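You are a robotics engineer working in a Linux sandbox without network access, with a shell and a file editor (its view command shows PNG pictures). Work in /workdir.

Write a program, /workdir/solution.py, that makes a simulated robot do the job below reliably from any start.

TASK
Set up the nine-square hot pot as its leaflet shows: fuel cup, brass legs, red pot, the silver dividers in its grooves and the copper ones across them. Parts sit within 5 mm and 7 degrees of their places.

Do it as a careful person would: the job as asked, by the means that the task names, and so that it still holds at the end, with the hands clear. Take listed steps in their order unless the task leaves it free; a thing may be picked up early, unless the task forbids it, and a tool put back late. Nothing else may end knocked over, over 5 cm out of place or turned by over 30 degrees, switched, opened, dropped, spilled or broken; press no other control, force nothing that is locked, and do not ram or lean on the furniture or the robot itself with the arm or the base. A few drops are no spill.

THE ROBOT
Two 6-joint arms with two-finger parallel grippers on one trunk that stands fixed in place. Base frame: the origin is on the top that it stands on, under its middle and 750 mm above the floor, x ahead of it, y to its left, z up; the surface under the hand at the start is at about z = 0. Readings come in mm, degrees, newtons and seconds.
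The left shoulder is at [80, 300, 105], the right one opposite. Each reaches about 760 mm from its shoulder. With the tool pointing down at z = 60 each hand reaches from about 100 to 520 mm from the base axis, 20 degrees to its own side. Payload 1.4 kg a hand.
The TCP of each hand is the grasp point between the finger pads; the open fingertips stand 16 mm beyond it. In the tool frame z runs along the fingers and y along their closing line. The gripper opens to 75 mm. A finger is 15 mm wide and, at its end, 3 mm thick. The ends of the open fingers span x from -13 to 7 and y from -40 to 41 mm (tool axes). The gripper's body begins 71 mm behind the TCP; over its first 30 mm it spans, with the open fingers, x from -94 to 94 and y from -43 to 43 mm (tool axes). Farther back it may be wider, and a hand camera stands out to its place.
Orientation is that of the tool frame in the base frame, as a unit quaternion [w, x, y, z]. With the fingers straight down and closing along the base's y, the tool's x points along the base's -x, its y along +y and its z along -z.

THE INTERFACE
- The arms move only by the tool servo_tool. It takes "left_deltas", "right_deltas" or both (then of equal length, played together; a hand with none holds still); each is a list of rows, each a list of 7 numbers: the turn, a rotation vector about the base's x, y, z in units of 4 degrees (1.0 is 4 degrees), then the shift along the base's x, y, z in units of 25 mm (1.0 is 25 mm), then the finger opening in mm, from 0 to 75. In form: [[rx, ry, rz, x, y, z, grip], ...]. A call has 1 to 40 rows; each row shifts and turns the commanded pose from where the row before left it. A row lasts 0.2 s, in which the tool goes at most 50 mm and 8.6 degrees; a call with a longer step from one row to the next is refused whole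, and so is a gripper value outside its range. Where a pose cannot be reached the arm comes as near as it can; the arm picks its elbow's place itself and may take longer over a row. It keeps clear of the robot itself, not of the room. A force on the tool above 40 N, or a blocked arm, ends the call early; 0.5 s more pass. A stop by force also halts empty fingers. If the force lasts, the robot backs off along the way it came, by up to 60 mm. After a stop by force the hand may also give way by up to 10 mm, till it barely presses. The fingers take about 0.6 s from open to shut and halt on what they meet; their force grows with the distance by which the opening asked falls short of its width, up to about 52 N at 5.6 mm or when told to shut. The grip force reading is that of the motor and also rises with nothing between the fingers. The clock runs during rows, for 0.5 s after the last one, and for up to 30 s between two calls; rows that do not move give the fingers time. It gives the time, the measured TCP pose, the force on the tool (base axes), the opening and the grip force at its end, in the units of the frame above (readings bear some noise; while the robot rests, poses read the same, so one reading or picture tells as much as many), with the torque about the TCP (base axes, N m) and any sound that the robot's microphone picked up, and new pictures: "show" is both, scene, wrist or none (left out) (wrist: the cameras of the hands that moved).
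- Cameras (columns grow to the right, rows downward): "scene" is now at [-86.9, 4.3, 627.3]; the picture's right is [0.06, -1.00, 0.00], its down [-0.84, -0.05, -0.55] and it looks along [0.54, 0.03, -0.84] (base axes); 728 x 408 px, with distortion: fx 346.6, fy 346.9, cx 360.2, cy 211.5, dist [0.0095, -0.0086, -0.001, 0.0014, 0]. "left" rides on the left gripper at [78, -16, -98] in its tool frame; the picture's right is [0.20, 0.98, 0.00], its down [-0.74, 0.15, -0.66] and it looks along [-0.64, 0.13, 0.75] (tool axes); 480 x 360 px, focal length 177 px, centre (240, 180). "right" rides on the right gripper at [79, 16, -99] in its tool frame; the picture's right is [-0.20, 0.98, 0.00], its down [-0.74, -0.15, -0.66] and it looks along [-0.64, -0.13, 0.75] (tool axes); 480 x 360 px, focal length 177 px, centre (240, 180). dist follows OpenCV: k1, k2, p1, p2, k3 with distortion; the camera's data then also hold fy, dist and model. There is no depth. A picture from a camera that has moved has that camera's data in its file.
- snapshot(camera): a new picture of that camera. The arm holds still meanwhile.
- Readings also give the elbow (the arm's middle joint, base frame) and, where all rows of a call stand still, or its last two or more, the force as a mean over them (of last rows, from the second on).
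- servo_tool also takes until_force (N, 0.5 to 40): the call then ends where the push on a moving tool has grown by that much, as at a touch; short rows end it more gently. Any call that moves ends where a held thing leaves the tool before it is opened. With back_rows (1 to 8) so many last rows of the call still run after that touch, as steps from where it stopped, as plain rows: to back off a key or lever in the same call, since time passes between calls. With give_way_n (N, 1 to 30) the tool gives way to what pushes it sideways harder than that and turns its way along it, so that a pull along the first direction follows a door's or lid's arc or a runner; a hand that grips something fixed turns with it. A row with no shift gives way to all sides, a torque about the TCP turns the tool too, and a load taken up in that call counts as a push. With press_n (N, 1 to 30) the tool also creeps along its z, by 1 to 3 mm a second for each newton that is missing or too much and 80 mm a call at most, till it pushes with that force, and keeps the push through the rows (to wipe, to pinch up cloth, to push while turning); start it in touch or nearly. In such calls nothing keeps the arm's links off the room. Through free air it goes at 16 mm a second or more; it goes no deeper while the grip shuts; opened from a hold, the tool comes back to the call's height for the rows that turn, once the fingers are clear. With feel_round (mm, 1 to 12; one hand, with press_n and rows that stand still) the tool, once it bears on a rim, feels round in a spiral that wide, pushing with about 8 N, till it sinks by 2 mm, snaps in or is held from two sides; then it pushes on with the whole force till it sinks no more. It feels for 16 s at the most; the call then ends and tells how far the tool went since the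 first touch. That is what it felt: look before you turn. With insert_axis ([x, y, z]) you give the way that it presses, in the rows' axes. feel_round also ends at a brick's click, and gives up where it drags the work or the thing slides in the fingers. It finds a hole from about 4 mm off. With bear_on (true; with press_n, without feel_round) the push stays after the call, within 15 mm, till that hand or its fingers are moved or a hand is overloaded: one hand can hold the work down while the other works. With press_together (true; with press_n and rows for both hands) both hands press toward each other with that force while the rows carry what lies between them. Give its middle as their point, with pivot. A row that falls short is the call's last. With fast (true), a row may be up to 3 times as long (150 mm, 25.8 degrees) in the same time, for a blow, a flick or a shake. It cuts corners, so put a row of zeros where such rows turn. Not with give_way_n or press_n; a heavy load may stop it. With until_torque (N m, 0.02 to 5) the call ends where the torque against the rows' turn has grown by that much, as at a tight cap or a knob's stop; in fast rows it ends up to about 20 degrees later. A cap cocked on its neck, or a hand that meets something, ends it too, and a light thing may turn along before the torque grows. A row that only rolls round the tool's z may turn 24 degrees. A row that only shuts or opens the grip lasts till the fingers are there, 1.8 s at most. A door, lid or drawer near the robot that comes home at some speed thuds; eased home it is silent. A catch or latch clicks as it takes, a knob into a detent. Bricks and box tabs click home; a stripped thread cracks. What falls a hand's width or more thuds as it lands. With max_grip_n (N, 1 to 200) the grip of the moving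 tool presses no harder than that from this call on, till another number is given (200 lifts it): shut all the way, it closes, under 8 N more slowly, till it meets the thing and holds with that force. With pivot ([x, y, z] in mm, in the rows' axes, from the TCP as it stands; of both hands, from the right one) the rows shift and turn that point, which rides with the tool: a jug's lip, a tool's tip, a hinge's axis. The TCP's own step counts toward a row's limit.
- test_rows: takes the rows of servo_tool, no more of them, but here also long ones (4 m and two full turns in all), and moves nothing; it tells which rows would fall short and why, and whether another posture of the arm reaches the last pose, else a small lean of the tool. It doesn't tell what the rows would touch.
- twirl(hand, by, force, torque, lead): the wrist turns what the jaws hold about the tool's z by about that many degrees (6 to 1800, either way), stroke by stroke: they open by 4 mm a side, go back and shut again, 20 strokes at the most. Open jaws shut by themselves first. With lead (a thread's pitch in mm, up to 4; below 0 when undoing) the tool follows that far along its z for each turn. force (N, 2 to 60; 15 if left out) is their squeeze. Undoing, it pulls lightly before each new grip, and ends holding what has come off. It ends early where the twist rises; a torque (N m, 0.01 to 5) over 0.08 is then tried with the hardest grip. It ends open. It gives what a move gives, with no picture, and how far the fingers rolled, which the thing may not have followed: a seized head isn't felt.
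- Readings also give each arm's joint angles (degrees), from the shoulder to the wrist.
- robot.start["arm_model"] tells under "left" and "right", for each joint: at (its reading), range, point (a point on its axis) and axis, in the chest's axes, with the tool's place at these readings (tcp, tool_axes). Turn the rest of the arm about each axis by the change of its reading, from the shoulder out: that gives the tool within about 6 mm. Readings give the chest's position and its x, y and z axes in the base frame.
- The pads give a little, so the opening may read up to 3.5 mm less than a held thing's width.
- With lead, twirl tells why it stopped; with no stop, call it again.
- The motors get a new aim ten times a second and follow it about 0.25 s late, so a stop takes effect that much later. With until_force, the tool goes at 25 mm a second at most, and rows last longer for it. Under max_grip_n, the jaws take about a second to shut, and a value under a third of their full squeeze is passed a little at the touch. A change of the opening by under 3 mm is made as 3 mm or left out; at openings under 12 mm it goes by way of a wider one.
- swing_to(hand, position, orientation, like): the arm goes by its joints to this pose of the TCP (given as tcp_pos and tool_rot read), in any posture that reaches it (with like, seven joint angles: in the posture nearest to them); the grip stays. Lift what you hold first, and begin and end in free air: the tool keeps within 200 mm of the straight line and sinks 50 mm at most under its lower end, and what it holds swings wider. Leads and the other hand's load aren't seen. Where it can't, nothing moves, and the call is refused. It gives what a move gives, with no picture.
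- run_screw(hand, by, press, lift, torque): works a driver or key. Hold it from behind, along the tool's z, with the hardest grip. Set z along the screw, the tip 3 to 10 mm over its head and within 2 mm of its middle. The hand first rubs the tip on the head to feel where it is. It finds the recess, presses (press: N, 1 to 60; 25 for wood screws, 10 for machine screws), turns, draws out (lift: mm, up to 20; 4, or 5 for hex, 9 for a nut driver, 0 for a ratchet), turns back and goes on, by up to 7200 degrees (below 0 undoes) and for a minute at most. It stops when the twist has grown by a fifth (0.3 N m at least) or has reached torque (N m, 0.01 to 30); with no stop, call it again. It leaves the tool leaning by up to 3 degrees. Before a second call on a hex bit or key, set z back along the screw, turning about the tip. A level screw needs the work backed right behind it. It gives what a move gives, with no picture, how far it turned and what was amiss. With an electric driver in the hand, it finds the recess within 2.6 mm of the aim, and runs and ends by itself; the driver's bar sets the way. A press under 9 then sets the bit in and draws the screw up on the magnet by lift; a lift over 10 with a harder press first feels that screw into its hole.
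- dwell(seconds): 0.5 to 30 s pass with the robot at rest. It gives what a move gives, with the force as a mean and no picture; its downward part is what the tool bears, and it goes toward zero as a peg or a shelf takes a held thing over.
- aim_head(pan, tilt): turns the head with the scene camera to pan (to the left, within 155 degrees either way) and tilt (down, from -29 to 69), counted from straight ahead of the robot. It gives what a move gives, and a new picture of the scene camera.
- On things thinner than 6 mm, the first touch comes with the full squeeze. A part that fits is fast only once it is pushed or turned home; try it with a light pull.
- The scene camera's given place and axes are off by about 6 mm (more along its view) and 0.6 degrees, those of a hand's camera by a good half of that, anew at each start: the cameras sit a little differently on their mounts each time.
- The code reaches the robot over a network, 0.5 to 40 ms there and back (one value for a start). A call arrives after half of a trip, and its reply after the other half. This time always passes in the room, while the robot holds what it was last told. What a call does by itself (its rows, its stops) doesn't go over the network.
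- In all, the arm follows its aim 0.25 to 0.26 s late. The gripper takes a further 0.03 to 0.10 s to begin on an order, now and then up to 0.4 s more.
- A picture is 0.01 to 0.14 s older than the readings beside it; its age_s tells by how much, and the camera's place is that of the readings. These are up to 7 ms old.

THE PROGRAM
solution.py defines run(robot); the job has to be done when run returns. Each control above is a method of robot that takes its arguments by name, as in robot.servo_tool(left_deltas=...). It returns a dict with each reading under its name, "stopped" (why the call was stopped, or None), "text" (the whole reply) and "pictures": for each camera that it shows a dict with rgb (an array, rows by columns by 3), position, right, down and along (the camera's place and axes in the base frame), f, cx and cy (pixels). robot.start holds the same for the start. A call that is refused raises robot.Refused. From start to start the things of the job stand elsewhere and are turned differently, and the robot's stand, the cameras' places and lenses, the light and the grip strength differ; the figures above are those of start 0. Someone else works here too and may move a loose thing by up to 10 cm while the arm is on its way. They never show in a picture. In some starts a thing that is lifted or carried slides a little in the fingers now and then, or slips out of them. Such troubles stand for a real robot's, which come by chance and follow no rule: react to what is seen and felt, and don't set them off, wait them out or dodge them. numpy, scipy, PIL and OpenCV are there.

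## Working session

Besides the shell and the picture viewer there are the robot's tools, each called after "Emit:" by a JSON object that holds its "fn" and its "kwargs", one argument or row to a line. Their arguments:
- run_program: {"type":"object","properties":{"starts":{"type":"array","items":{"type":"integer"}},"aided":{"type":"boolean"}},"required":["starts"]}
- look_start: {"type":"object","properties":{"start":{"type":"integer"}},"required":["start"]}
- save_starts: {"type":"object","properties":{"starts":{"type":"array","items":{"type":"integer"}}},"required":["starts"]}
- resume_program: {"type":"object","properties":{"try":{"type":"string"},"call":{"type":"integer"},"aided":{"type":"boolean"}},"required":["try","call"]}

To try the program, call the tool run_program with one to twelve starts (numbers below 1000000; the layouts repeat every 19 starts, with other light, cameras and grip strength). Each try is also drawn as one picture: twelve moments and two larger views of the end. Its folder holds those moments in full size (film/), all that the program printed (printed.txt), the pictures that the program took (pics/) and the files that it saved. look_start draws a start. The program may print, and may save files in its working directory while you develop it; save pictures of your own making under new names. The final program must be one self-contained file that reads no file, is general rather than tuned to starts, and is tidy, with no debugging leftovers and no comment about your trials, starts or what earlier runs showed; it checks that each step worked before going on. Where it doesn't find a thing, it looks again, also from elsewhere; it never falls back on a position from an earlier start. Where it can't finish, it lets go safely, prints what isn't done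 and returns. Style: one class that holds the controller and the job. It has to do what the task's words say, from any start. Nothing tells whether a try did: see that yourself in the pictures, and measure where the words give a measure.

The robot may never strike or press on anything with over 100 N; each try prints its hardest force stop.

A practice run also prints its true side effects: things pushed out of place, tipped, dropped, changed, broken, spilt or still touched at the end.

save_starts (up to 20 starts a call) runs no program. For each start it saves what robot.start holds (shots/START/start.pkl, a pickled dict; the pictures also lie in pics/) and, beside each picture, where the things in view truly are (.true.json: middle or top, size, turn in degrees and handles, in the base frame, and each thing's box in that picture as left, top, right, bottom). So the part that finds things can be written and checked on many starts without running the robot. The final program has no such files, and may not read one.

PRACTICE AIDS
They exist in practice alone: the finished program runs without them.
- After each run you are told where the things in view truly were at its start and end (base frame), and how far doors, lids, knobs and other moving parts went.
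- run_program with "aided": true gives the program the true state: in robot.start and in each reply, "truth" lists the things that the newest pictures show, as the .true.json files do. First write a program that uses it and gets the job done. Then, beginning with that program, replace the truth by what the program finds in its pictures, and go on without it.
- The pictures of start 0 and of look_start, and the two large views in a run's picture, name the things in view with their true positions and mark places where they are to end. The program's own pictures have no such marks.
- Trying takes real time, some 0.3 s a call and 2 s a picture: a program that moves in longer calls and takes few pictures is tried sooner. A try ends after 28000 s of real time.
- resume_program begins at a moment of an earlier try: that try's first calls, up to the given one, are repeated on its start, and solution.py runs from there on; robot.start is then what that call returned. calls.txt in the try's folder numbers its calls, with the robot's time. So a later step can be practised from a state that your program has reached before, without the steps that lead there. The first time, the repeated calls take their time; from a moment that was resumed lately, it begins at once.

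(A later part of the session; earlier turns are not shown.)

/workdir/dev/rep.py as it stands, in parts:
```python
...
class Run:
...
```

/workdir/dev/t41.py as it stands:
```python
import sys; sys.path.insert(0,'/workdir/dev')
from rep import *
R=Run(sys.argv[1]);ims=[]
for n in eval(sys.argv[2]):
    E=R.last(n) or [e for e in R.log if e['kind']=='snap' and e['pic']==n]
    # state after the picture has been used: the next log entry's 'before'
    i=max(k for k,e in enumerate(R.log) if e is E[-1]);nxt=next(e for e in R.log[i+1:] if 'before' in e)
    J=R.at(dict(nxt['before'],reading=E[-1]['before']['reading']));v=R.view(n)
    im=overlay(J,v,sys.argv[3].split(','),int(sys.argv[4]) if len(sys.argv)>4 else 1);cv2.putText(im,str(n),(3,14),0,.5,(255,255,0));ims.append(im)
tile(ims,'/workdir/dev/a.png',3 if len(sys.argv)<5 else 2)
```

View /workdir/dev/a.png

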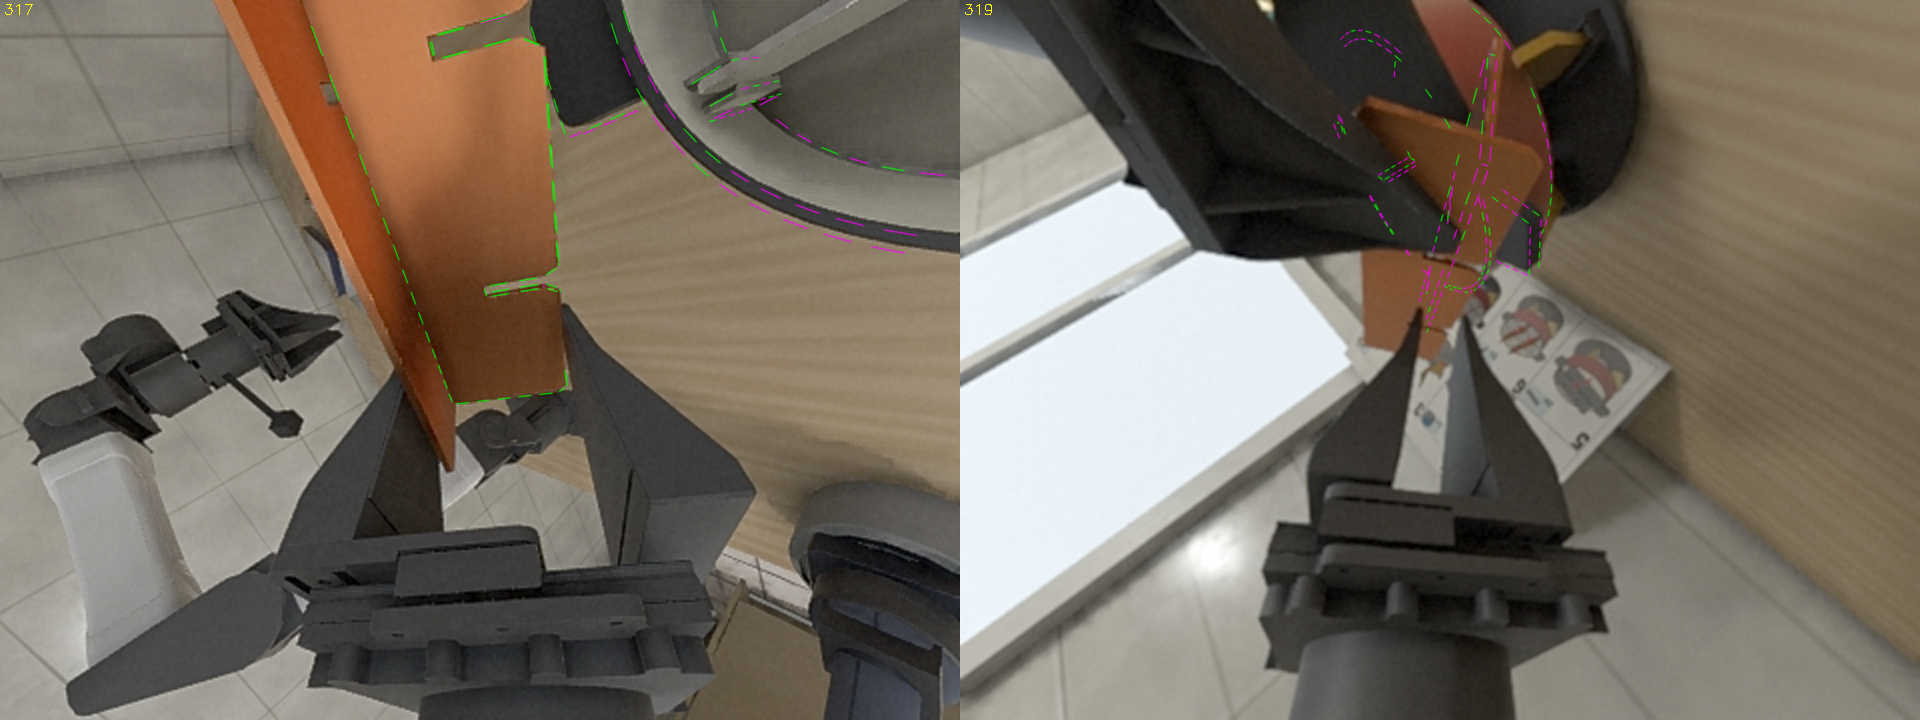

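```bash
cd /workdir && cat runs/024_start70/trace.txt | sed -n '/^#388 /,$p' | cut -c1-130 | grep -v "share 0.00" | grep -E "^#|^!!| pot  " | awk '/^     #/{k=$1 $3 $4; if(c[k]++>0) next} {print}' | head -90; python - <<'E'
import sys; sys.path.insert(0,'/workdir/dev')
from rep import *
R=Run('024_start70')
for n in (347,360):
    t=R.calls[n][3]['text'];print(n,len(R.calls[n][2]['right_deltas']),[l for l in t.split('\n') if 'reach' in l or 'angles' in l or 'tcp' in l])
E
```

```text
#388 t=1043 find []
#390 t=1074 take <copper 1 right>
#401 t=1098 lose copper 1
#401 ! take: the copper 1 is not between the fingers
#401 t=1098 recover
#402 t=1102 review
#404 t=1108 hunt copper 1
     #409 r pot       share 0.82 surprise 0.71 evidence 27.89 moved [ 0. -0.  0.] [ 0. -0.  0.]
!! found copper 1 at [ 231. -461.    1.] tilt 80 true None tilt None  cpu 72
#411 t=1167 find []
#413 t=1198 take <copper 1 right>
#425 t=1224 take <copper 1 left>
#436 t=1253 release right
#440 t=1263 place <copper 1 left>
#442 t=1274 line_up <copper 1 left>
     #443 l pot       share 0.58 surprise 1.86 evidence 20.04 moved [ 0. -0. -0.] [-0. -0. -0.]
     #448 l pot       share 0.86 surprise 0.89 evidence 54.11 moved [0.1 0.3 0. ] [-0.  -0.  -0.1]
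#448 t=1281 lower <copper 1 left>
#462 t=1304 release left
     #465 l pot       share 0.74 surprise 2.73 evidence 39.63 moved [-0.8 -0.3 -0. ] [-0. -0. -0.]
#465 t=1308 review
#467 t=1314 recover
#468 t=1331 lose copper 2
#468 t=1331 review
#469 t=1331 hunt copper 2
     #474 r pot       share 0.77 surprise 0.49 evidence 21.85 moved [ 0.2 -0.  -0. ] [ 0. -0.  0.]
!! found copper 2 at [ 269. -433.  -13.] tilt 60 true None tilt None  cpu 180
#482 t=1482 find []
#484 t=1514 recover
#485 t=1531 lose copper 2
#485 t=1531 review
#486 t=1531 hunt copper 2
     #491 r pot       share 0.87 surprise 0.20 evidence 7.50 moved [ 0.1 -0.   0. ] [-0.  0.  0.]
!! found copper 2 at [ 270. -434.  -14.] tilt 60 true None tilt None  cpu 141
#497 t=1648 find []
#499 t=1681 recover
#500 t=1700 lose copper 2
#500 t=1700 review
#501 t=1700 hunt copper 2
     #506 r pot       share 0.89 surprise 0.29 evidence 6.03 moved [-0.1 -0.1  0. ] [-0.  0. -0.]
!! found copper 2 at [ 269. -433.  -12.] tilt 61 true None tilt None  cpu 188
#514 t=1856 find []
#516 t=1888 shove copper 2
#522 t=1926 lose copper 2
#525 t=1937 review
#527 t=1940 hunt copper 2
     #532 r pot       share 0.81 surprise 0.58 evidence 26.76 moved [ 0.  -0.1 -0. ] [ 0. -0. -0.]
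!! found copper 2 at [ 296. -482.   -3.] tilt 85 true None tilt None  cpu 71
#534 t=1997 find []
#536 t=2027 take <copper 2 right>
#538 t=2042 lose copper 2
#538 ! take: the copper 2 is not where it was
#538 t=2042 recover
#539 t=2046 review
#541 t=2052 hunt copper 2
     #546 r pot       share 0.82 surprise 0.56 evidence 23.54 moved [ 0.  -0.1 -0. ] [ 0. -0. -0.]
!! found copper 2 at [ 298. -482.   -4.] tilt 84 true None tilt None  cpu 147
#552 t=2175 find []
#554 t=2208 recover
#555 t=2224 lose copper 2
#555 t=2224 review
#556 t=2224 hunt copper 2
     #561 r pot       share 0.84 surprise 0.59 evidence 23.84 moved [ 0.  -0.1 -0. ] [ 0. -0. -0.]
!! found copper 2 at [ 291. -432.  -13.] tilt 64 true None tilt None  cpu 210
#569 t=2381 find []
#571 t=2413 recover
#572 t=2434 lose copper 2
#572 t=2434 review
#573 t=2434 hunt copper 2
     #578 r pot       share 0.79 surprise 0.32 evidence 23.46 moved [ 0.  -0.1 -0. ] [ 0. -0. -0.]
!! found copper 2 at [ 290. -435.  -16.] tilt 52 true None tilt None  cpu 114
#582 t=2529 find []
#584 t=2561 shove copper 2
#589 t=2572 lose copper 2
#591 ! shove: the right arm stopped short: held back
#591 t=2579 recover
#593 ! recover: the right arm stopped short: held back
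#593 t=2585 review
#595 t=2590 hunt copper 2
     #600 r pot       share 0.83 surprise 0.99 evidence 26.05 moved [ 0.  -0.1 -0. ] [ 0. -0. -0.]
!! found copper 2 at [ 291. -434.  -16.] tilt 54 true None tilt None  cpu 117
#604 t=2687 find []
#606 t=2718 recover
#607 t=2739 lose copper 2
#607 t=2739 review
#608 t=2739 hunt copper 2
     #613 r pot       share 0.85 surprise 0.79 evidence 26.34 moved [-0.  -0.1 -0. ] [ 0. -0. -0.]
!! found copper 2 at [ 287. -435.  -17.] tilt 54 true None tilt None  cpu 130
#617 t=2841 find []
#619 t=2873 recover
347 10 ['left_tcp_pos: [267.8, 211.4, 213.5]', 'left_joint angles: [-14.6, -25.6, 0.0, 119.8, 63.8, 29.5, -18.6]', 'right_tcp_pos: [196.0, 210.9, 74.8]', 'right_joint angles: [86.7, 30.2, 0.0, 96.1, 14.9, 113.5, -91.8]', 'right hand out of reach, approached as far as the arm can: row 7 (row 7: the arm would meet the other arm; short by 15.0 mm and 0.0 degrees)']
360 16 ['left_tcp_pos: [202.8, 46.5, 269.6]', 'left_joint angles: [47.2, -30.9, 0.0, 111.6, 46.8, 78.7, 53.9]', 'right_tcp_pos: [175.0, 110.1, 142.6]', 'right_joint angles: [80.3, -1.9, 0.0, 117.6, 21.3, 90.2, -93.0]', 'right hand out of reach, approached as far as the arm can: row 8 (row 8: the arm would meet the other arm; short by 9.0 mm and 0.0 degrees)']
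```

```bash
cd /workdir && python dev/t41.py 024_start70 "[338,351,366,409,427,429,433,443,465]" "pot,plate,rack,copper 1" 1; grep -E "^     #(371|384|409|42[0-9]|43[0-9]|44[0-8]) " runs/024_start70/trace.txt | grep -E "pot|copper 1" | grep -v "share 0.00" | cut -c1-120 | awk '{k=$1 $3 $4; if(c[k]++>3) next; print}'
```

```text
     #371 r pot       share 0.77 surprise 1.08 evidence 24.27 moved [-0.  -0.   0.1] [-0. -0. -0.]
     #371 r copper 1  share 0.60 surprise 1.56 evidence 2.85 moved [0.2 1.8 0. ] [0.6 3.6 0. ]
     #384 r pot       share 0.80 surprise 1.39 evidence 23.75 moved [ 0.  -0.   0.1] [-0. -0. -0.]
     #384 r copper 1  share 0.55 surprise 3.23 evidence 0.53 moved [0.1 0.1 0. ] [1.3 8.5 0.1]
     #409 r pot       share 0.82 surprise 0.71 evidence 27.89 moved [ 0. -0.  0.] [ 0. -0.  0.]
     #409 r copper 1  share 0.93 surprise 2.15 evidence 25.81 moved [-0.2 -0.3 -2.6] [ 2.5 -0.  -1. ]
     #425 r copper 1  share 0.91 surprise 0.76 evidence 25.34 moved [1.  0.1 1.4] [-0.  -0.2  0.6]
     #425 r copper 1  share 0.92 surprise 0.44 evidence 25.86 moved [0.9 0.1 1.5] [ 0.  -0.1  0.6]
     #425 r copper 1  share 0.91 surprise 0.76 evidence 25.33 moved [1.  0.1 1.4] [-0.  -0.2  0.6]
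     #425 r copper 1  share 0.90 surprise 3.15 evidence 22.92 moved [ 1.3 -1.   6.7] [-0.4 -0.5  0.5]
     #428 r copper 1  share 0.96 surprise 0.79 evidence 26.33 moved [-0.6 -0.6  1.6] [ 0.1 -0.6  0.2]
     #428 r copper 1  share 0.96 surprise 0.45 evidence 26.41 moved [-0.6 -0.7  1.6] [ 0.1 -0.6  0.3]
     #428 r copper 1  share 0.96 surprise 0.79 evidence 26.32 moved [-0.6 -0.6  1.6] [ 0.1 -0.6  0.2]
     #428 r copper 1  share 0.96 surprise 3.07 evidence 24.28 moved [-0.7 -0.3  7.6] [ 0.3 -0.7  0.2]
     #431 l copper 1  share 0.85 surprise 1.52 evidence 17.22 moved [ 0.4  0.2 -0.1] [-0.3 -0.  -0.1]
     #434 l copper 1  share 0.82 surprise 0.99 evidence 16.75 moved [-0.   0.1 -0.1] [-0. -0.  0.]
     #440 l copper 1  share 0.90 surprise 0.89 evidence 14.81 moved [ 0.6 -0.1  0.1] [-0.  -0.1 -0.2]
     #440 l copper 1  share 0.90 surprise 0.84 evidence 14.84 moved [ 0.7 -0.1  0.1] [-0.  -0.1 -0.2]
     #440 l copper 1  share 0.90 surprise 0.89 evidence 14.81 moved [ 0.6 -0.1  0.1] [-0.  -0.1 -0.2]
     #440 l copper 1  share 0.90 surprise 2.28 evidence 13.97 moved [0.7 2.8 3.1] [-0.  -0.1 -0.2]
     #443 l copper 1  share 0.94 surprise 0.96 evidence 14.85 moved [-0.1  0.2 -0.2] [ 0.3 -0.2  0.1]
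     #443 l copper 1  share 0.96 surprise 0.64 evidence 13.99 moved [-0.4  0.1 -1. ] [0.1 0.7 0.1]
     #443 l copper 1  share 0.94 surprise 0.97 evidence 14.82 moved [-0.1  0.2 -0.2] [ 0.3 -0.2  0.1]
     #443 l copper 1  share 0.92 surprise 2.55 evidence 13.30 moved [-0.2  0.2  4.7] [0.2 0.5 0.1]
     #443 l pot       share 0.58 surprise 1.86 evidence 20.04 moved [ 0. -0. -0.] [-0. -0. -0.]
     #443 l pot       share 0.63 surprise 1.76 evidence 26.86 moved [ 1.7  1.4 -0. ] [-0.  -0.  -6.4]
     #443 l pot       share 0.59 surprise 1.98 evidence 23.22 moved [1.9 1.5 0. ] [ 0.   0.  -7.8]
     #443 l pot       share 0.87 surprise 1.51 evidence 49.70 moved [1.7 1.3 0. ] [ 0.  0. -5.]
     #448 l copper 1  share 0.85 surprise 0.70 evidence 12.76 moved [-0.5  0.2 -1. ] [0.2 0.7 0.1]
     #448 l copper 1  share 0.90 surprise 0.48 evidence 13.70 moved [-0.   0.1 -0.3] [ 0.  -0.4  0.1]
     #448 l copper 1  share 0.90 surprise 0.60 evidence 13.86 moved [-0.1  0.1 -0.3] [ 0.1 -0.3  0.1]
     #448 l copper 1  share 0.84 surprise 2.33 evidence 12.02 moved [-0.5  0.2  4.2] [0.3 1.2 0. ]
     #448 l pot       share 0.86 surprise 0.89 evidence 54.11 moved [0.1 0.3 0. ] [-0.  -0.  -0.1]
     #448 l pot       share 0.85 surprise 0.31 evidence 54.49 moved [0.3 0.6 0. ] [-0.  -0.  -0.2]
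     #448 l pot       share 0.86 surprise 3.55 evidence 51.80 moved [0.3 0.6 0. ] [  0.    0.  -14.1]
     #448 l pot       share 0.85 surprise 3.43 evidence 51.85 moved [0.2 0.5 0. ] [-0.  -0.  13.7]Traceback (most recent call last):
  File "/workdir/dev/t41.py", line 7, in <module>
    i=max(k for k,e in enumerate(R.log) if e is E[-1]);nxt=next(e for e in R.log[i+1:] if 'before' in e)
  File "/workdir/dev/t41.py", line 7, in <genexpr>
    i=max(k for k,e in enumerate(R.log) if e is E[-1]);nxt=next(e for e in R.log[i+1:] if 'before' in e)
                                                ~^^^^
IndexError: list index out of range
```

View /workdir/dev/a.png

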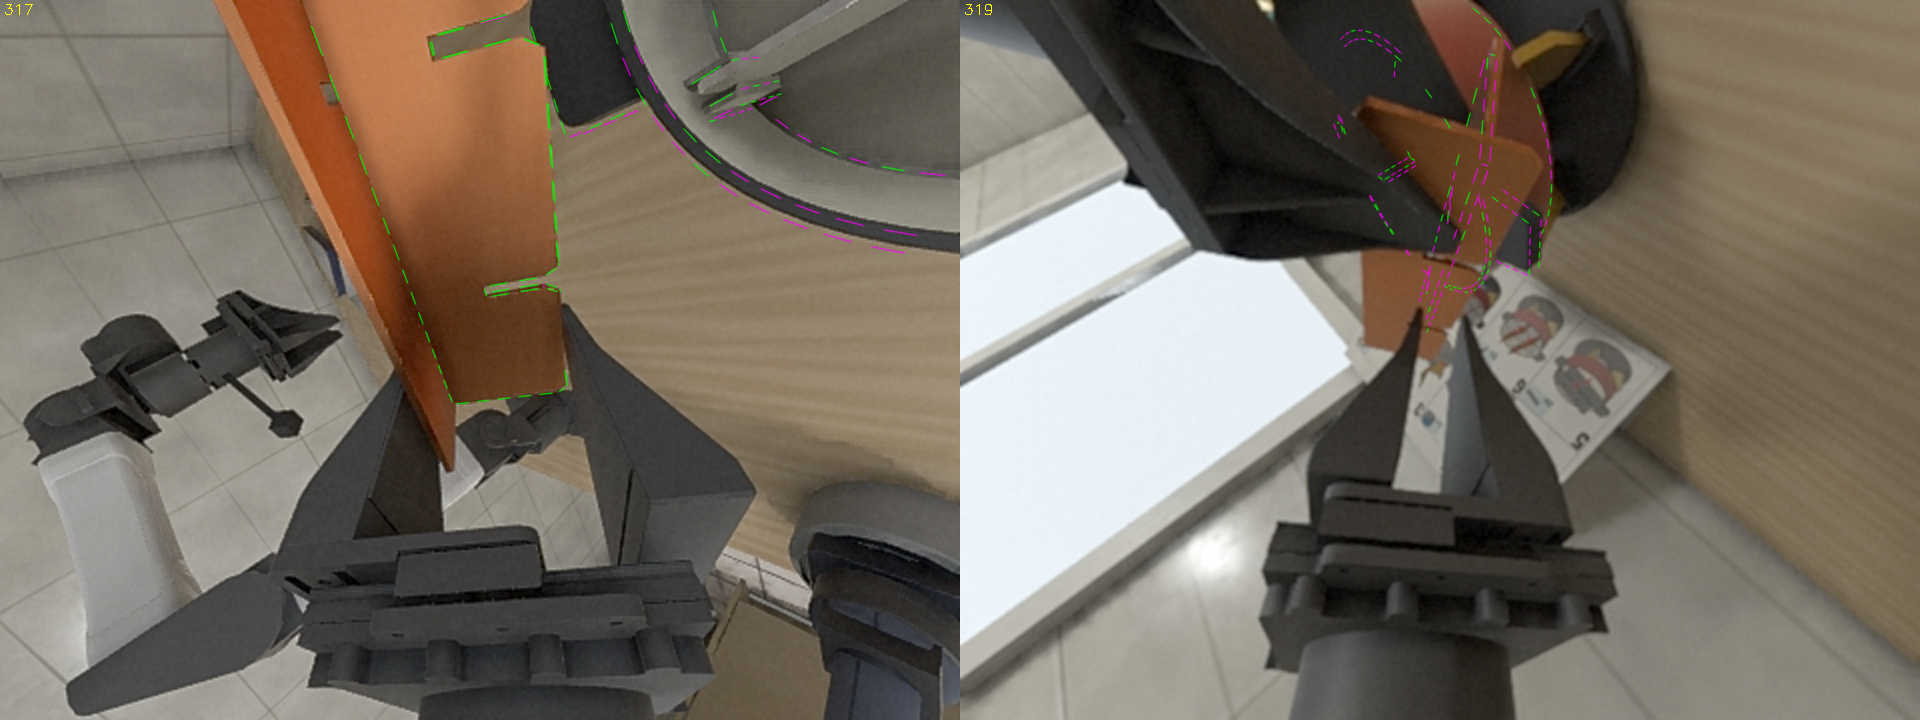

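```bash
cd /workdir && python dev/t41.py 024_start70 "[351,366,371,384,404,409,428,431,440]" "pot,rack,copper 1" 1
```

```text
(no output)
```

View /workdir/dev/a.png

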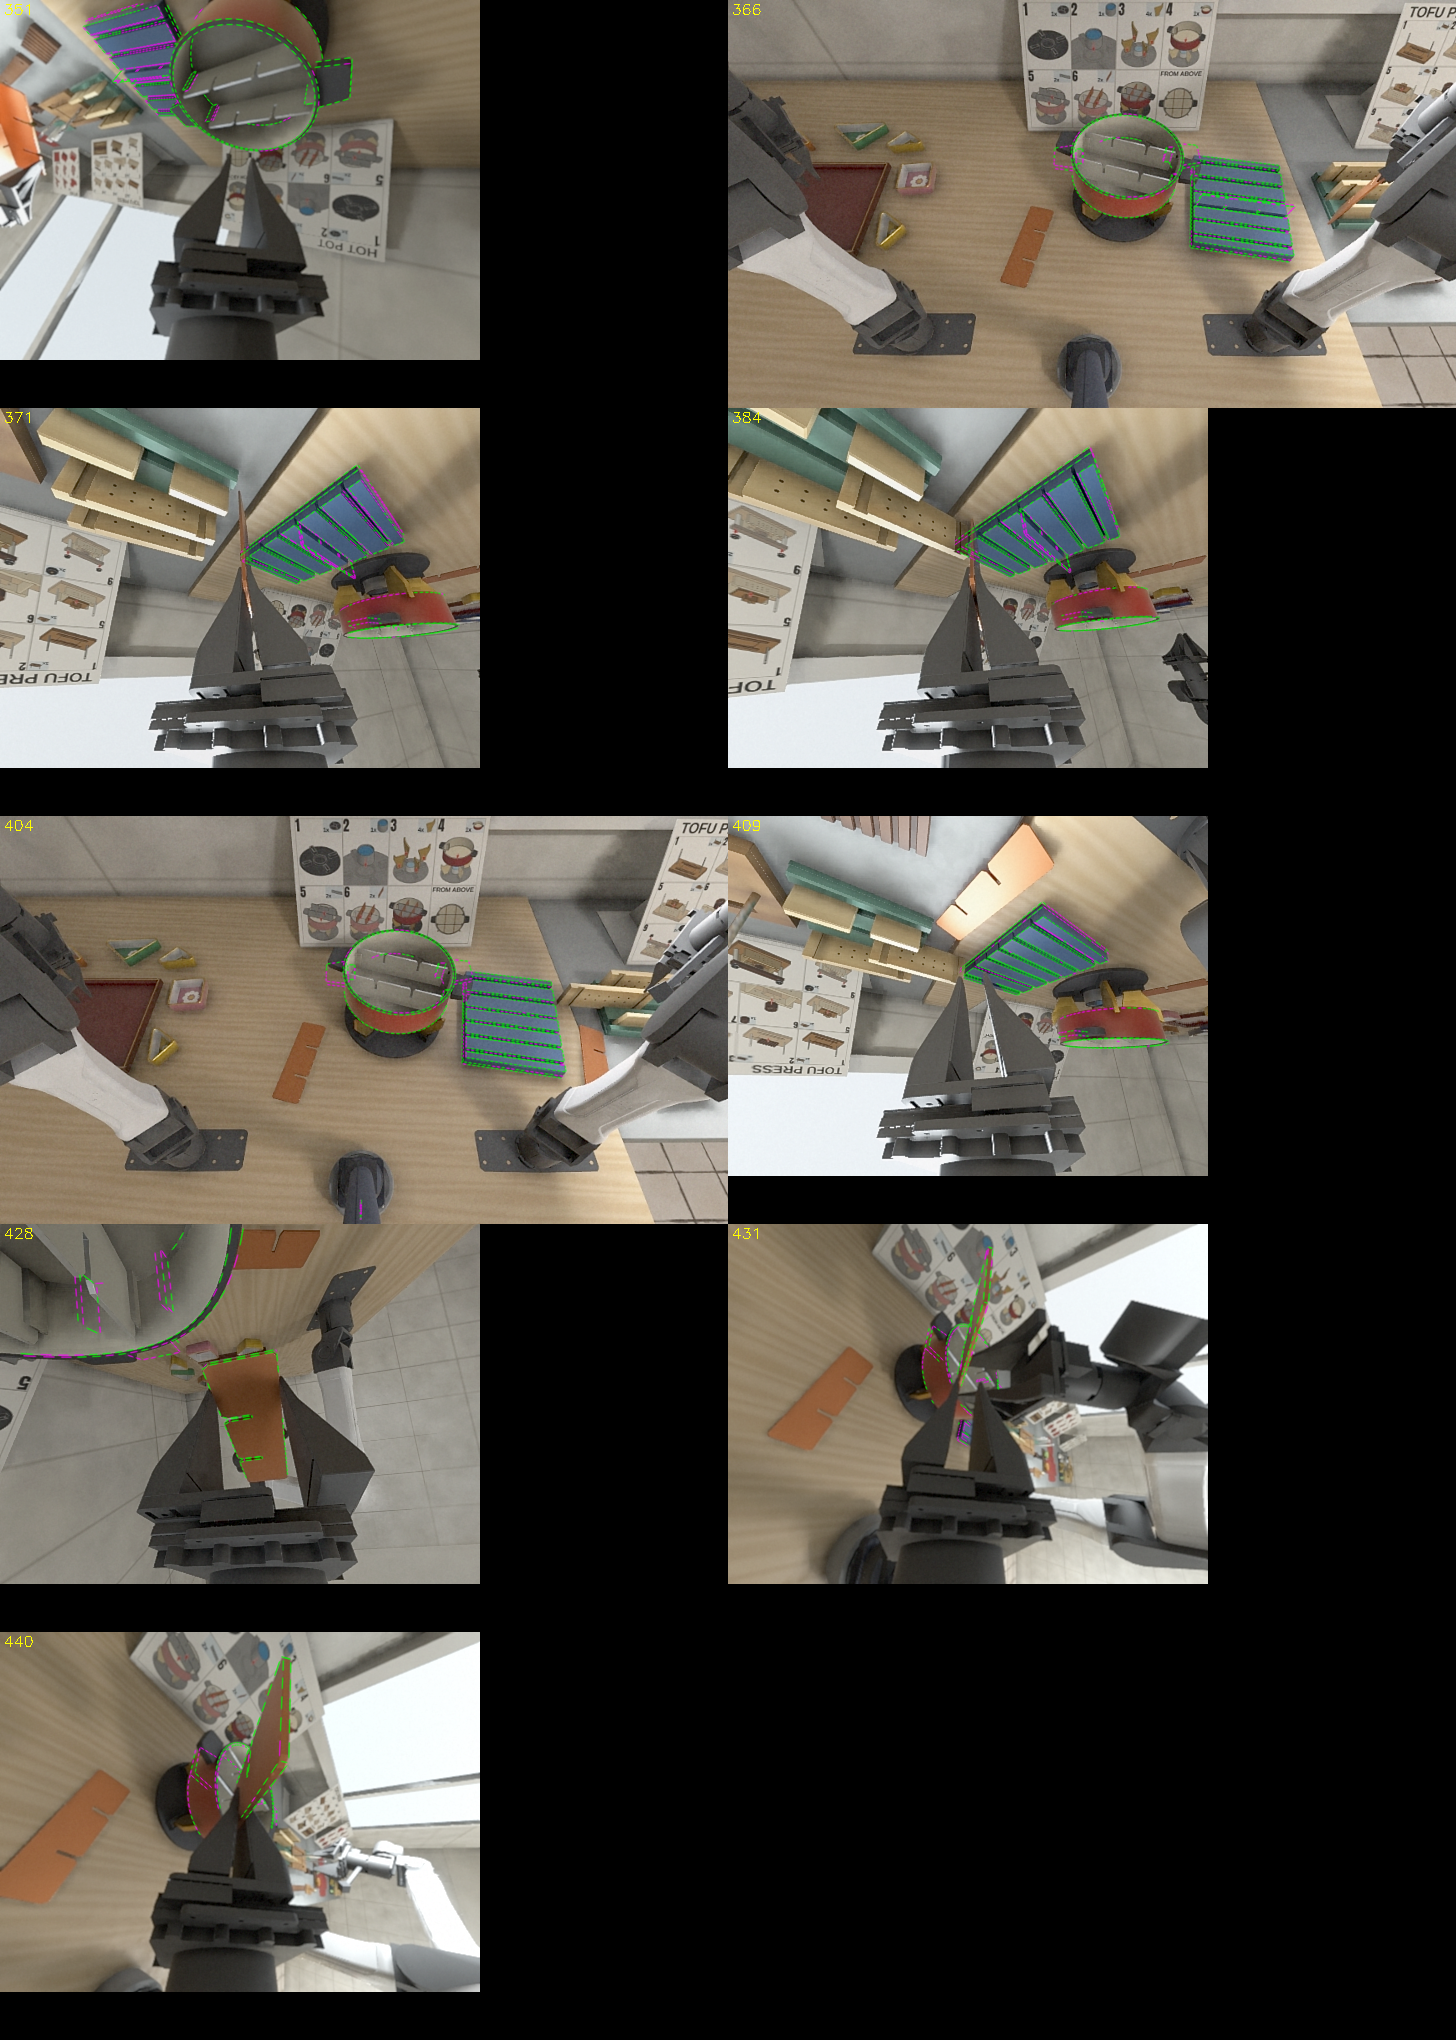

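```bash
cd /workdir && ls runs | cut -c1-3 | uniq -c | tr '\n' ' '; cat dev/t39.py dev/x_drop.py; cat > dev/t52.py <<'E'
import sys,glob,gc,collections; sys.path.insert(0,'/workdir/dev')
from rep import *
W=collections.defaultdict(list)
for d in sorted(glob.glob('runs/01[2-9]_*')+glob.glob('runs/02*')):
    try: L=pickle.load(open(d+'/log.pkl','rb'))
    except Exception: continue
    calls=L['calls']
    for e in L['log']:
        if e['kind']=='take':
            p=e['a'][0];n=e['before']['n']
            for c in calls[n:n+25]:
                if 'max_grip_n' in c[2]:
                    W[p['name'].split()[0],p['grasp'].width].append((round(c[3][p['hand']+'_gripper_width'],1),d[5:],c[0]));break
    del L;gc.collect()
for k,v in W.items():
    v.sort();print(k,len(v),np.percentile([x[0] for x in v],[5,50,95]),v[:3],v[-5:])
E
python dev/t52.py; for d in runs/01[2-9]_* runs/02*; do [ -f $d/trace.txt ] && awk -v d=$d '/ hunt /{h=$4" "$5; s=""; g=0} /guess/{g=1; next} g&&/^     #/&&h!=""{ if(index($0,h)){for(i=1;i<=NF;i++) if($i=="share") s=s" "$(i+1)}; g=0} /^!! found/{print substr(d,6), s, substr($0,9,80); h=""}' $d/trace.txt; done | grep -v 024_start70 | cut -c1-170 | tail -90
```

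```text
      1 002       1 003       1 004       1 005       1 006       5 007       2 008       1 009      12 010       4 011      10 012      11 013       8 014       6 015       1 017       1 018       1 019       1 020       6 021      10 022      12 023       8 024 # blue penalty in the hunts' clues
exec(open('/workdir/dev/hcase.py').read())
seen=set()
for d in sys.argv[2:]:
  for c in cases(d):
    if kind_of(c.name) not in TINTS: continue
    p,t=truth(c)
    if p is None: continue
    key=(c.id.split('#')[0],c.name,tuple((p/6).round()),round(t['tilt']/8))
    if key in seen or (c.id.startswith('021_start1011') and int(c.id.split('#')[1])>470): continue
    seen.add(key)
    k=kind_of(c.name);J,C=clues(c,4);s=''
    base=[cl.telling.copy() for cl in C]
    for pen in eval(sys.argv[1]):
        for cl,b in zip(C,base): cl.telling=b-pen*cl.view.colours['blue']
        J.random=np.random.default_rng(1)
        T=J.best_guess(c.name,C,[])
        s+=f" {np.linalg.norm(apply(T,SHAPES[k].centre)-p):3.0f}/{np.degrees(np.arccos(np.clip(T[2,2],-1,1))):3.0f} ({resemblance(C,k,T[None],1)[0]:.2f})"
    print(f"{c.id:18s} {c.name:9s} true tilt {t['tilt']:5.0f} |{s}",flush=True)
DROP = dict(cup=.15, leg=.2, pot=.12, silver=.3, copper=.35)
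_travel = Dev.travel
def travel(s, hand, T):
    if not hasattr(s, 'dropped'):
        s.dropped = set(); s.rnd = np.random.default_rng(int(abs(s.robot.start['left_tcp_pos'][0] * 10 + s.robot.start['right_tcp_pos'][1] * 1000)))
    name = s.held[hand]
    if name and name not in s.dropped:
        s.dropped.add(name)
        if s.rnd.random() < DROP[kind_of(name)]:
            path = s.route(hand, T, s.read_width(hand))
            s.follow(hand, path[:max(2, int(len(path) * s.rnd.uniform(.1, .95)))], 28)
            trace('!! DROP', name, s.where(name)[:3, 3].round())
            s.opening[hand] = s.grasp[hand].width + 8
            s.play(hand, [displaced(s.goal[hand], np.r_[s.rnd.normal(size=2) * 4 * k, 0, 0, 0, 0]) for k in (1, 2)], rest=3)
            s.grip(hand, 0)
    _travel(s, hand, T)
Dev.travel = travel
('cup', 56) 79 [55.  55.1 55.4] [(54.8, '012_start24', 41), (54.8, '024_start67', 41), (54.9, '023_start51', 45)] [(55.4, '015_start1006', 41), (55.4, '021_start1012', 41), (55.4, '021_start1012', 69), (55.4, '023_start50', 40), (55.4, '024_start68', 41)]
('leg', 7) 333 [6.5 6.7 6.8] [(2.1, '015_start1001', 87), (2.2, '015_start1001', 171), (3.1, '020_start1005', 367)] [(6.8, '024_start72', 125), (6.8, '024_start72', 160), (6.8, '024_start72', 193), (6.9, '012_start20', 121), (17.3, '015_start1005', 121)]
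('pot', 4.2) 69 [3.4 3.8 4. ] [(3.0, '012_start20', 234), (3.0, '014_start39', 228), (3.2, '021_start1008', 242)] [(4.0, '018_start1003', 39), (4.0, '021_start1007', 275), (4.0, '022_start47', 195), (4.0, '022_start58', 222), (4.1, '024_start66', 202)]
('silver', 3) 203 [2.3 2.4 2.7] [(0.0, '023_start50', 310), (0.0, '023_start50', 328), (2.2, '013_start36', 230)] [(2.7, '023_start56', 227), (2.7, '023_start56', 241), (2.7, '023_start56', 278), (2.7, '023_start56', 292), (27.8, '015_start1006', 294)]
('copper', 3) 149 [2.3 2.5 2.7] [(0.0, '024_start70', 399), (2.2, '014_start39', 339), (2.2, '014_start39', 352)] [(2.7, '013_start35', 349), (2.7, '022_start60', 321), (2.7, '022_start60', 359), (2.7, '023_start56', 326), (2.7, '023_start56', 359)]
('leg', 34) 8 [19.2 33.5 33.9] [(11.6, '020_start1005', 391), (33.3, '020_start1005', 353), (33.5, '021_start1012', 155)] [(33.5, '021_start1012', 274), (33.6, '015_start1004', 200), (33.7, '020_start1005', 435), (33.9, '012_start24', 183), (33.9, '015_start1004', 266)]
('copper', 52) 10 [38.1 51.1 52.5] [(27.6, '021_start1011', 416), (50.9, '015_start1004', 523), (50.9, '021_start1009', 443)] [(51.1, '023_start50', 1488), (51.1, '023_start50', 1881), (51.1, '023_start50', 2302), (51.1, '024_start70', 423), (53.6, '024_start70', 312)]
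('silver', 52) 5 [19.6 50.9 51.1] [(11.8, '021_start1009', 260), (50.8, '017_start1002', 12), (50.9, '019_start1006', 33)] [(11.8, '021_start1009', 260), (50.8, '017_start1002', 12), (50.9, '019_start1006', 33), (51.1, '021_start1012', 421), (51.1, '023_start50', 384)]
020_start1005  0.96 0.93 0.90  leg 2 at [ 369. -178.   59.] tilt 30 true [366.0, -181.0, 60.0] tilt 31  cpu 49
020_start1005  0.70 0.76 0.66  leg 1 at [ 406. -200.   53.] tilt 17 true [394.0, -205.0, 55.0] tilt 14  cpu 50
020_start1005  0.94 0.95 0.85  leg 2 at [ 369. -176.   60.] tilt 29 true [366.0, -178.0, 61.0] tilt 30  cpu 54
020_start1005  0.87 1.00 0.86  leg 2 at [ 369. -176.   59.] tilt 29 true [366.0, -178.0, 61.0] tilt 30  cpu 56
020_start1005  0.64 0.83 0.74  leg 1 at [ 405. -201.   54.] tilt 14 true [394.0, -205.0, 55.0] tilt 14  cpu 49
020_start1005  0.86 0.96 0.84  leg 2 at [ 369. -176.   60.] tilt 29 true [366.0, -178.0, 61.0] tilt 30  cpu 53
020_start1005  0.73 0.83 0.89  leg 1 at [ 405. -201.   54.] tilt 14 true [394.0, -205.0, 55.0] tilt 14  cpu 54
020_start1005  0.85 0.88 0.85  leg 2 at [ 369. -176.   59.] tilt 29 true [366.0, -178.0, 61.0] tilt 30  cpu 52
020_start1005  0.80 0.73 0.73  leg 1 at [ 404. -202.   55.] tilt 13 true [394.0, -205.0, 55.0] tilt 14  cpu 56
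020_start1005  0.89 0.91 0.97  leg 2 at [ 369. -174.   59.] tilt 30 true [367.0, -177.0, 60.0] tilt 31  cpu 52
020_start1005  0.95 0.96 0.93  leg 2 at [ 369. -174.   60.] tilt 31 true [367.0, -177.0, 60.0] tilt 31  cpu 55
020_start1005  0.66 0.62 0.73  leg 1 at [ 404. -202.   55.] tilt 14 true [394.0, -205.0, 55.0] tilt 14  cpu 48
020_start1005  0.89 0.86 0.97  leg 2 at [ 369. -174.   59.] tilt 31 true [367.0, -177.0, 60.0] tilt 31  cpu 48
020_start1005  0.73 0.70 0.84  leg 1 at [ 405. -203.   54.] tilt 13 true [394.0, -205.0, 55.0] tilt 14  cpu 47
020_start1005  0.98 0.92 0.94  leg 2 at [ 369. -174.   59.] tilt 31 true [367.0, -177.0, 60.0] tilt 31  cpu 48
020_start1005  0.67 0.93 0.81  leg 1 at [ 405. -203.   54.] tilt 13 true [394.0, -205.0, 55.0] tilt 14  cpu 50
020_start1005  0.94 0.92 0.90  leg 2 at [ 370. -172.   59.] tilt 30 true [367.0, -175.0, 60.0] tilt 31  cpu 53
020_start1005  0.86 0.95 0.90  leg 2 at [ 370. -172.   59.] tilt 29 true [367.0, -175.0, 60.0] tilt 31  cpu 51
020_start1005  0.77 0.80 0.79  leg 1 at [ 406. -202.   56.] tilt 13 true [394.0, -205.0, 55.0] tilt 14  cpu 50
020_start1005  0.92 0.91 0.90  leg 2 at [ 370. -172.   60.] tilt 30 true [367.0, -175.0, 60.0] tilt 31  cpu 51
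020_start1005  0.76 0.89 0.88  leg 1 at [ 405. -202.   54.] tilt 14 true [394.0, -205.0, 55.0] tilt 14  cpu 54
020_start1005  0.88 0.91 0.87  leg 2 at [ 369. -172.   60.] tilt 29 true [367.0, -175.0, 60.0] tilt 31  cpu 54
020_start1005  0.63 0.85 0.82  leg 1 at [ 404. -202.   56.] tilt 14 true [394.0, -205.0, 55.0] tilt 14  cpu 50
020_start1005  0.99 0.98 0.87  leg 2 at [ 370. -171.   59.] tilt 30 true [367.0, -173.0, 60.0] tilt 30  cpu 49
020_start1005  0.74 0.95 0.88  leg 1 at [ 378. -199.   63.] tilt 33 true [375.0, -202.0, 63.0] tilt 33  cpu 55
020_start1005  0.94 0.72 0.79  leg 1 at [ 375. -400.   22.] tilt 105 true [369.0, -403.0, 22.0] tilt 107  cpu 
020_start1005  0.63 0.80 0.85  leg 1 at [ 391. -391.    8.] tilt 109 true [385.0, -395.0, 6.0] tilt 111  cpu 5
020_start1005  0.93 0.84 0.80  leg 1 at [ 370. -405.    7.] tilt 108 true [364.0, -408.0, 6.0] tilt 109  cpu 5
020_start1005  0.98 0.87 0.94  leg 3 at [ 397. -202.   55.] tilt 13 true [394.0, -205.0, 55.0] tilt 13  cpu 56
021_start1007  0.91 0.85 0.94  cup at [362.  47.  46.] tilt 0 true [361.0, 49.0, 46.0] tilt 0  cpu 73
021_start1007  0.78 0.93 0.98  leg 3 at [ 468. -216.   50.] tilt 69 true [468.0, -213.0, 49.0] tilt 70  cpu 68
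021_start1007  1.00 0.98 0.94  copper 1 at [ 370. -237.   34.] tilt 5 true [371.0, -234.0, 34.0] tilt 6  cpu 7
021_start1008  0.97 0.87 0.93  silver 2 at [ 222. -173.   48.] tilt 0 true [229.0, -170.0, 48.0] tilt 0  cpu 9
021_start1009  0.82 0.81 0.80  silver 1 at [ 341. -244.   47.] tilt 91 true [350.0, -235.0, 34.0] tilt 0  cpu 
021_start1009  0.88 0.99 0.95  silver 1 at [ 315. -242.   35.] tilt 10 true [320.0, -238.0, 34.0] tilt 6  cpu 
021_start1009  0.99 0.94 0.94  silver 2 at [ 351. -241.   33.] tilt 1 true [353.0, -235.0, 34.0] tilt 0  cpu 7
021_start1009  0.99 0.99 0.90  copper 1 at [ 361. -234.   23.] tilt 89 true [362.0, -227.0, 24.0] tilt 90  cpu
021_start1010  0.48 0.91 0.86  leg 1 at [120. -70.  31.] tilt 81 true [114.0, -70.0, 32.0] tilt 82  cpu 68
021_start1010  0.94 0.85 0.78  leg 3 at [370. -75.  29.] tilt 77 true [363.0, -75.0, 30.0] tilt 78  cpu 68
021_start1010  0.28 0.70 0.95  copper 2 at [ 340. -269.   33.] tilt 3 true [334.0, -268.0, 34.0] tilt 4  cpu 7
021_start1011  0.67 0.70 0.81  copper 2 at [ 306. -188.   36.] tilt 38 true [320.0, -207.0, 34.0] tilt 6  cpu 
021_start1011  0.87 0.84 0.98 0.79  copper 2 at [ 342. -201.   38.] tilt 51 true [339.0, -205.0, 36.0] tilt 48  cpu
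021_start1011  0.98 0.97 1.00  copper 2 at [ 343. -200.   35.] tilt 48 true [339.0, -206.0, 36.0] tilt 48  cpu
021_start1011  0.75 0.74 0.92 0.83  copper 2 at [ 356. -203.   27.] tilt 86 true [360.0, -207.0, 39.0] tilt 34  cpu
021_start1011  0.54 0.85 0.88 0.98 0.88  copper 2 at [ 363. -201.   38.] tilt 33 true [358.0, -207.0, 39.0] tilt 33  cpu
021_start1011  0.82 0.83 0.90  copper 1 at [304.  33. 153.] tilt 90 true [305.0, 28.0, 154.0] tilt 90  cpu 78
021_start1011  0.97 1.00 0.99  copper 2 at [ 365. -200.   35.] tilt 23 true [360.0, -206.0, 40.0] tilt 24  cpu
021_start1011  0.83 0.84 0.89  copper 1 at [304.  33. 153.] tilt 90 true [305.0, 28.0, 154.0] tilt 90  cpu 73
021_start1011  0.98 0.99 0.85  copper 2 at [ 365. -202.   37.] tilt 24 true [360.0, -206.0, 40.0] tilt 24  cpu
021_start1011  0.83 0.82 0.87  copper 1 at [304.  33. 153.] tilt 90 true [305.0, 28.0, 154.0] tilt 90  cpu 73
021_start1011  0.98 0.97 0.99  copper 2 at [ 365. -200.   35.] tilt 23 true [360.0, -206.0, 40.0] tilt 24  cpu
021_start1011  0.82 0.80 0.90  copper 1 at [304.  33. 153.] tilt 90 true [305.0, 28.0, 154.0] tilt 90  cpu 75
021_start1011  0.97 0.98 0.93  copper 2 at [ 364. -202.   37.] tilt 24 true [360.0, -206.0, 40.0] tilt 24  cpu
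021_start1011  0.84 0.84 0.93  copper 1 at [304.  33. 153.] tilt 90 true [305.0, 28.0, 154.0] tilt 90  cpu 71
021_start1011  0.98 0.99 0.89  copper 2 at [ 364. -202.   37.] tilt 24 true [360.0, -206.0, 40.0] tilt 24  cpu
021_start1011  0.82 0.82 0.89  copper 1 at [304.  33. 153.] tilt 90 true [305.0, 28.0, 154.0] tilt 90  cpu 76
021_start1011  0.98 0.99 0.98  copper 2 at [ 364. -199.   36.] tilt 23 true [360.0, -206.0, 40.0] tilt 24  cpu
021_start1011  0.84 0.83 0.91  copper 1 at [304.  33. 153.] tilt 90 true [305.0, 28.0, 154.0] tilt 90  cpu 80
021_start1011  0.98 1.00 0.92  copper 2 at [ 365. -202.   38.] tilt 26 true [360.0, -206.0, 40.0] tilt 24  cpu
021_start1011  0.83 0.83 0.90  copper 1 at [304.  33. 153.] tilt 90 true [305.0, 28.0, 154.0] tilt 90  cpu 75
021_start1011  0.96 0.96 0.92  copper 2 at [ 365. -199.   36.] tilt 23 true [360.0, -206.0, 40.0] tilt 24  cpu
021_start1011  0.85 0.84 0.90  copper 1 at [304.  33. 153.] tilt 90 true [305.0, 28.0, 154.0] tilt 90  cpu 82
021_start1011  0.98 1.00 0.95  copper 2 at [ 365. -200.   36.] tilt 23 true [360.0, -206.0, 40.0] tilt 24  cpu
021_start1011  0.84 0.83 0.89  copper 1 at [304.  33. 153.] tilt 90 true [305.0, 28.0, 154.0] tilt 90  cpu 81
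021_start1011  0.99 0.97 0.94  copper 2 at [ 364. -199.   37.] tilt 23 true [360.0, -206.0, 40.0] tilt 24  cpu
021_start1011  0.83 0.83 0.89  copper 1 at [304.  33. 153.] tilt 90 true [305.0, 28.0, 154.0] tilt 90  cpu 70
021_start1011  0.98 1.00 0.99  copper 2 at [ 365. -198.   35.] tilt 22 true [360.0, -206.0, 40.0] tilt 24  cpu
021_start1011  0.84 0.82 0.92  copper 1 at [304.  33. 153.] tilt 90 true [305.0, 28.0, 154.0] tilt 90  cpu 76
021_start1011  0.97 0.99 0.97  copper 2 at [ 365. -201.   37.] tilt 26 true [360.0, -206.0, 40.0] tilt 24  cpu
021_start1011  0.84 0.83 0.89  copper 1 at [304.  33. 153.] tilt 90 true [305.0, 28.0, 154.0] tilt 90  cpu 70
021_start1011  0.97 1.00 0.99  copper 2 at [ 366. -199.   36.] tilt 25 true [360.0, -206.0, 40.0] tilt 24  cpu
021_start1011  0.85 0.81 0.90  copper 1 at [304.  33. 153.] tilt 90 true [305.0, 28.0, 154.0] tilt 90  cpu 73
021_start1011  0.98 0.98 0.95  copper 2 at [ 364. -199.   37.] tilt 23 true [360.0, -206.0, 40.0] tilt 24  cpu
021_start1011  0.84 0.85 0.88  copper 1 at [303.  33. 153.] tilt 90 true [305.0, 28.0, 154.0] tilt 90  cpu 70
021_start1012  0.82 0.86 1.00  leg 1 at [323. 158.  17.] tilt 88 true [331.0, 157.0, 16.0] tilt 90  cpu 68
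021_start1012  0.96 0.80 0.95  leg 3 at [370.  -7.  27.] tilt 84 true [376.0, -9.0, 25.0] tilt 84  cpu 68
021_start1012  0.96 0.92 0.86  silver 2 at [290. -72.  40.] tilt 35 true [294.0, -73.0, 39.0] tilt 35  cpu 76
023_start50  0.93 0.99 0.96  silver 2 at [178. -13.   2.] tilt 90 true None tilt None  cpu 86
023_start50  0.97 1.00 0.96  silver 2 at [152. -14.   2.] tilt 91 true None tilt None  cpu 86
023_start50  0.76 0.92 0.98  copper 1 at [159. -63.  26.] tilt 0 true None tilt None  cpu 89
023_start50  0.97 0.97 0.96  copper 1 at [130. -50.   0.] tilt 90 true None tilt None  cpu 81
023_start50  0.64 0.90 0.97  copper 1 at [157. -97.  26.] tilt 0 true None tilt None  cpu 88
023_start50  1.00 0.95 0.98  copper 1 at [129. -84.   1.] tilt 90 true None tilt None  cpu 91
023_start50  1.00 0.89 0.97  copper 1 at [133. -88.   1.] tilt 90 true None tilt None  cpu 68
023_start50  0.99 0.88 0.98  copper 1 at [104. -94.   0.] tilt 90 true None tilt None  cpu 65
023_start50  0.53 0.84 0.90  copper 1 at [160. 165.  25.] tilt 1 true None tilt None  cpu 71
023_start50  0.98 0.93 0.91  copper 1 at [186. 153.   1.] tilt 90 true None tilt None  cpu 81
023_start50  0.66 0.89 0.99  copper 1 at [161. -74.  26.] tilt 0 true None tilt None  cpu 84
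023_start50  0.98 0.94 0.94  copper 1 at [132. -63.   0.] tilt 90 true None tilt None  cpu 84
024_start68  0.74 0.87 0.88  pot at [338. 345.  44.] tilt 8 true None tilt None  cpu 76
```

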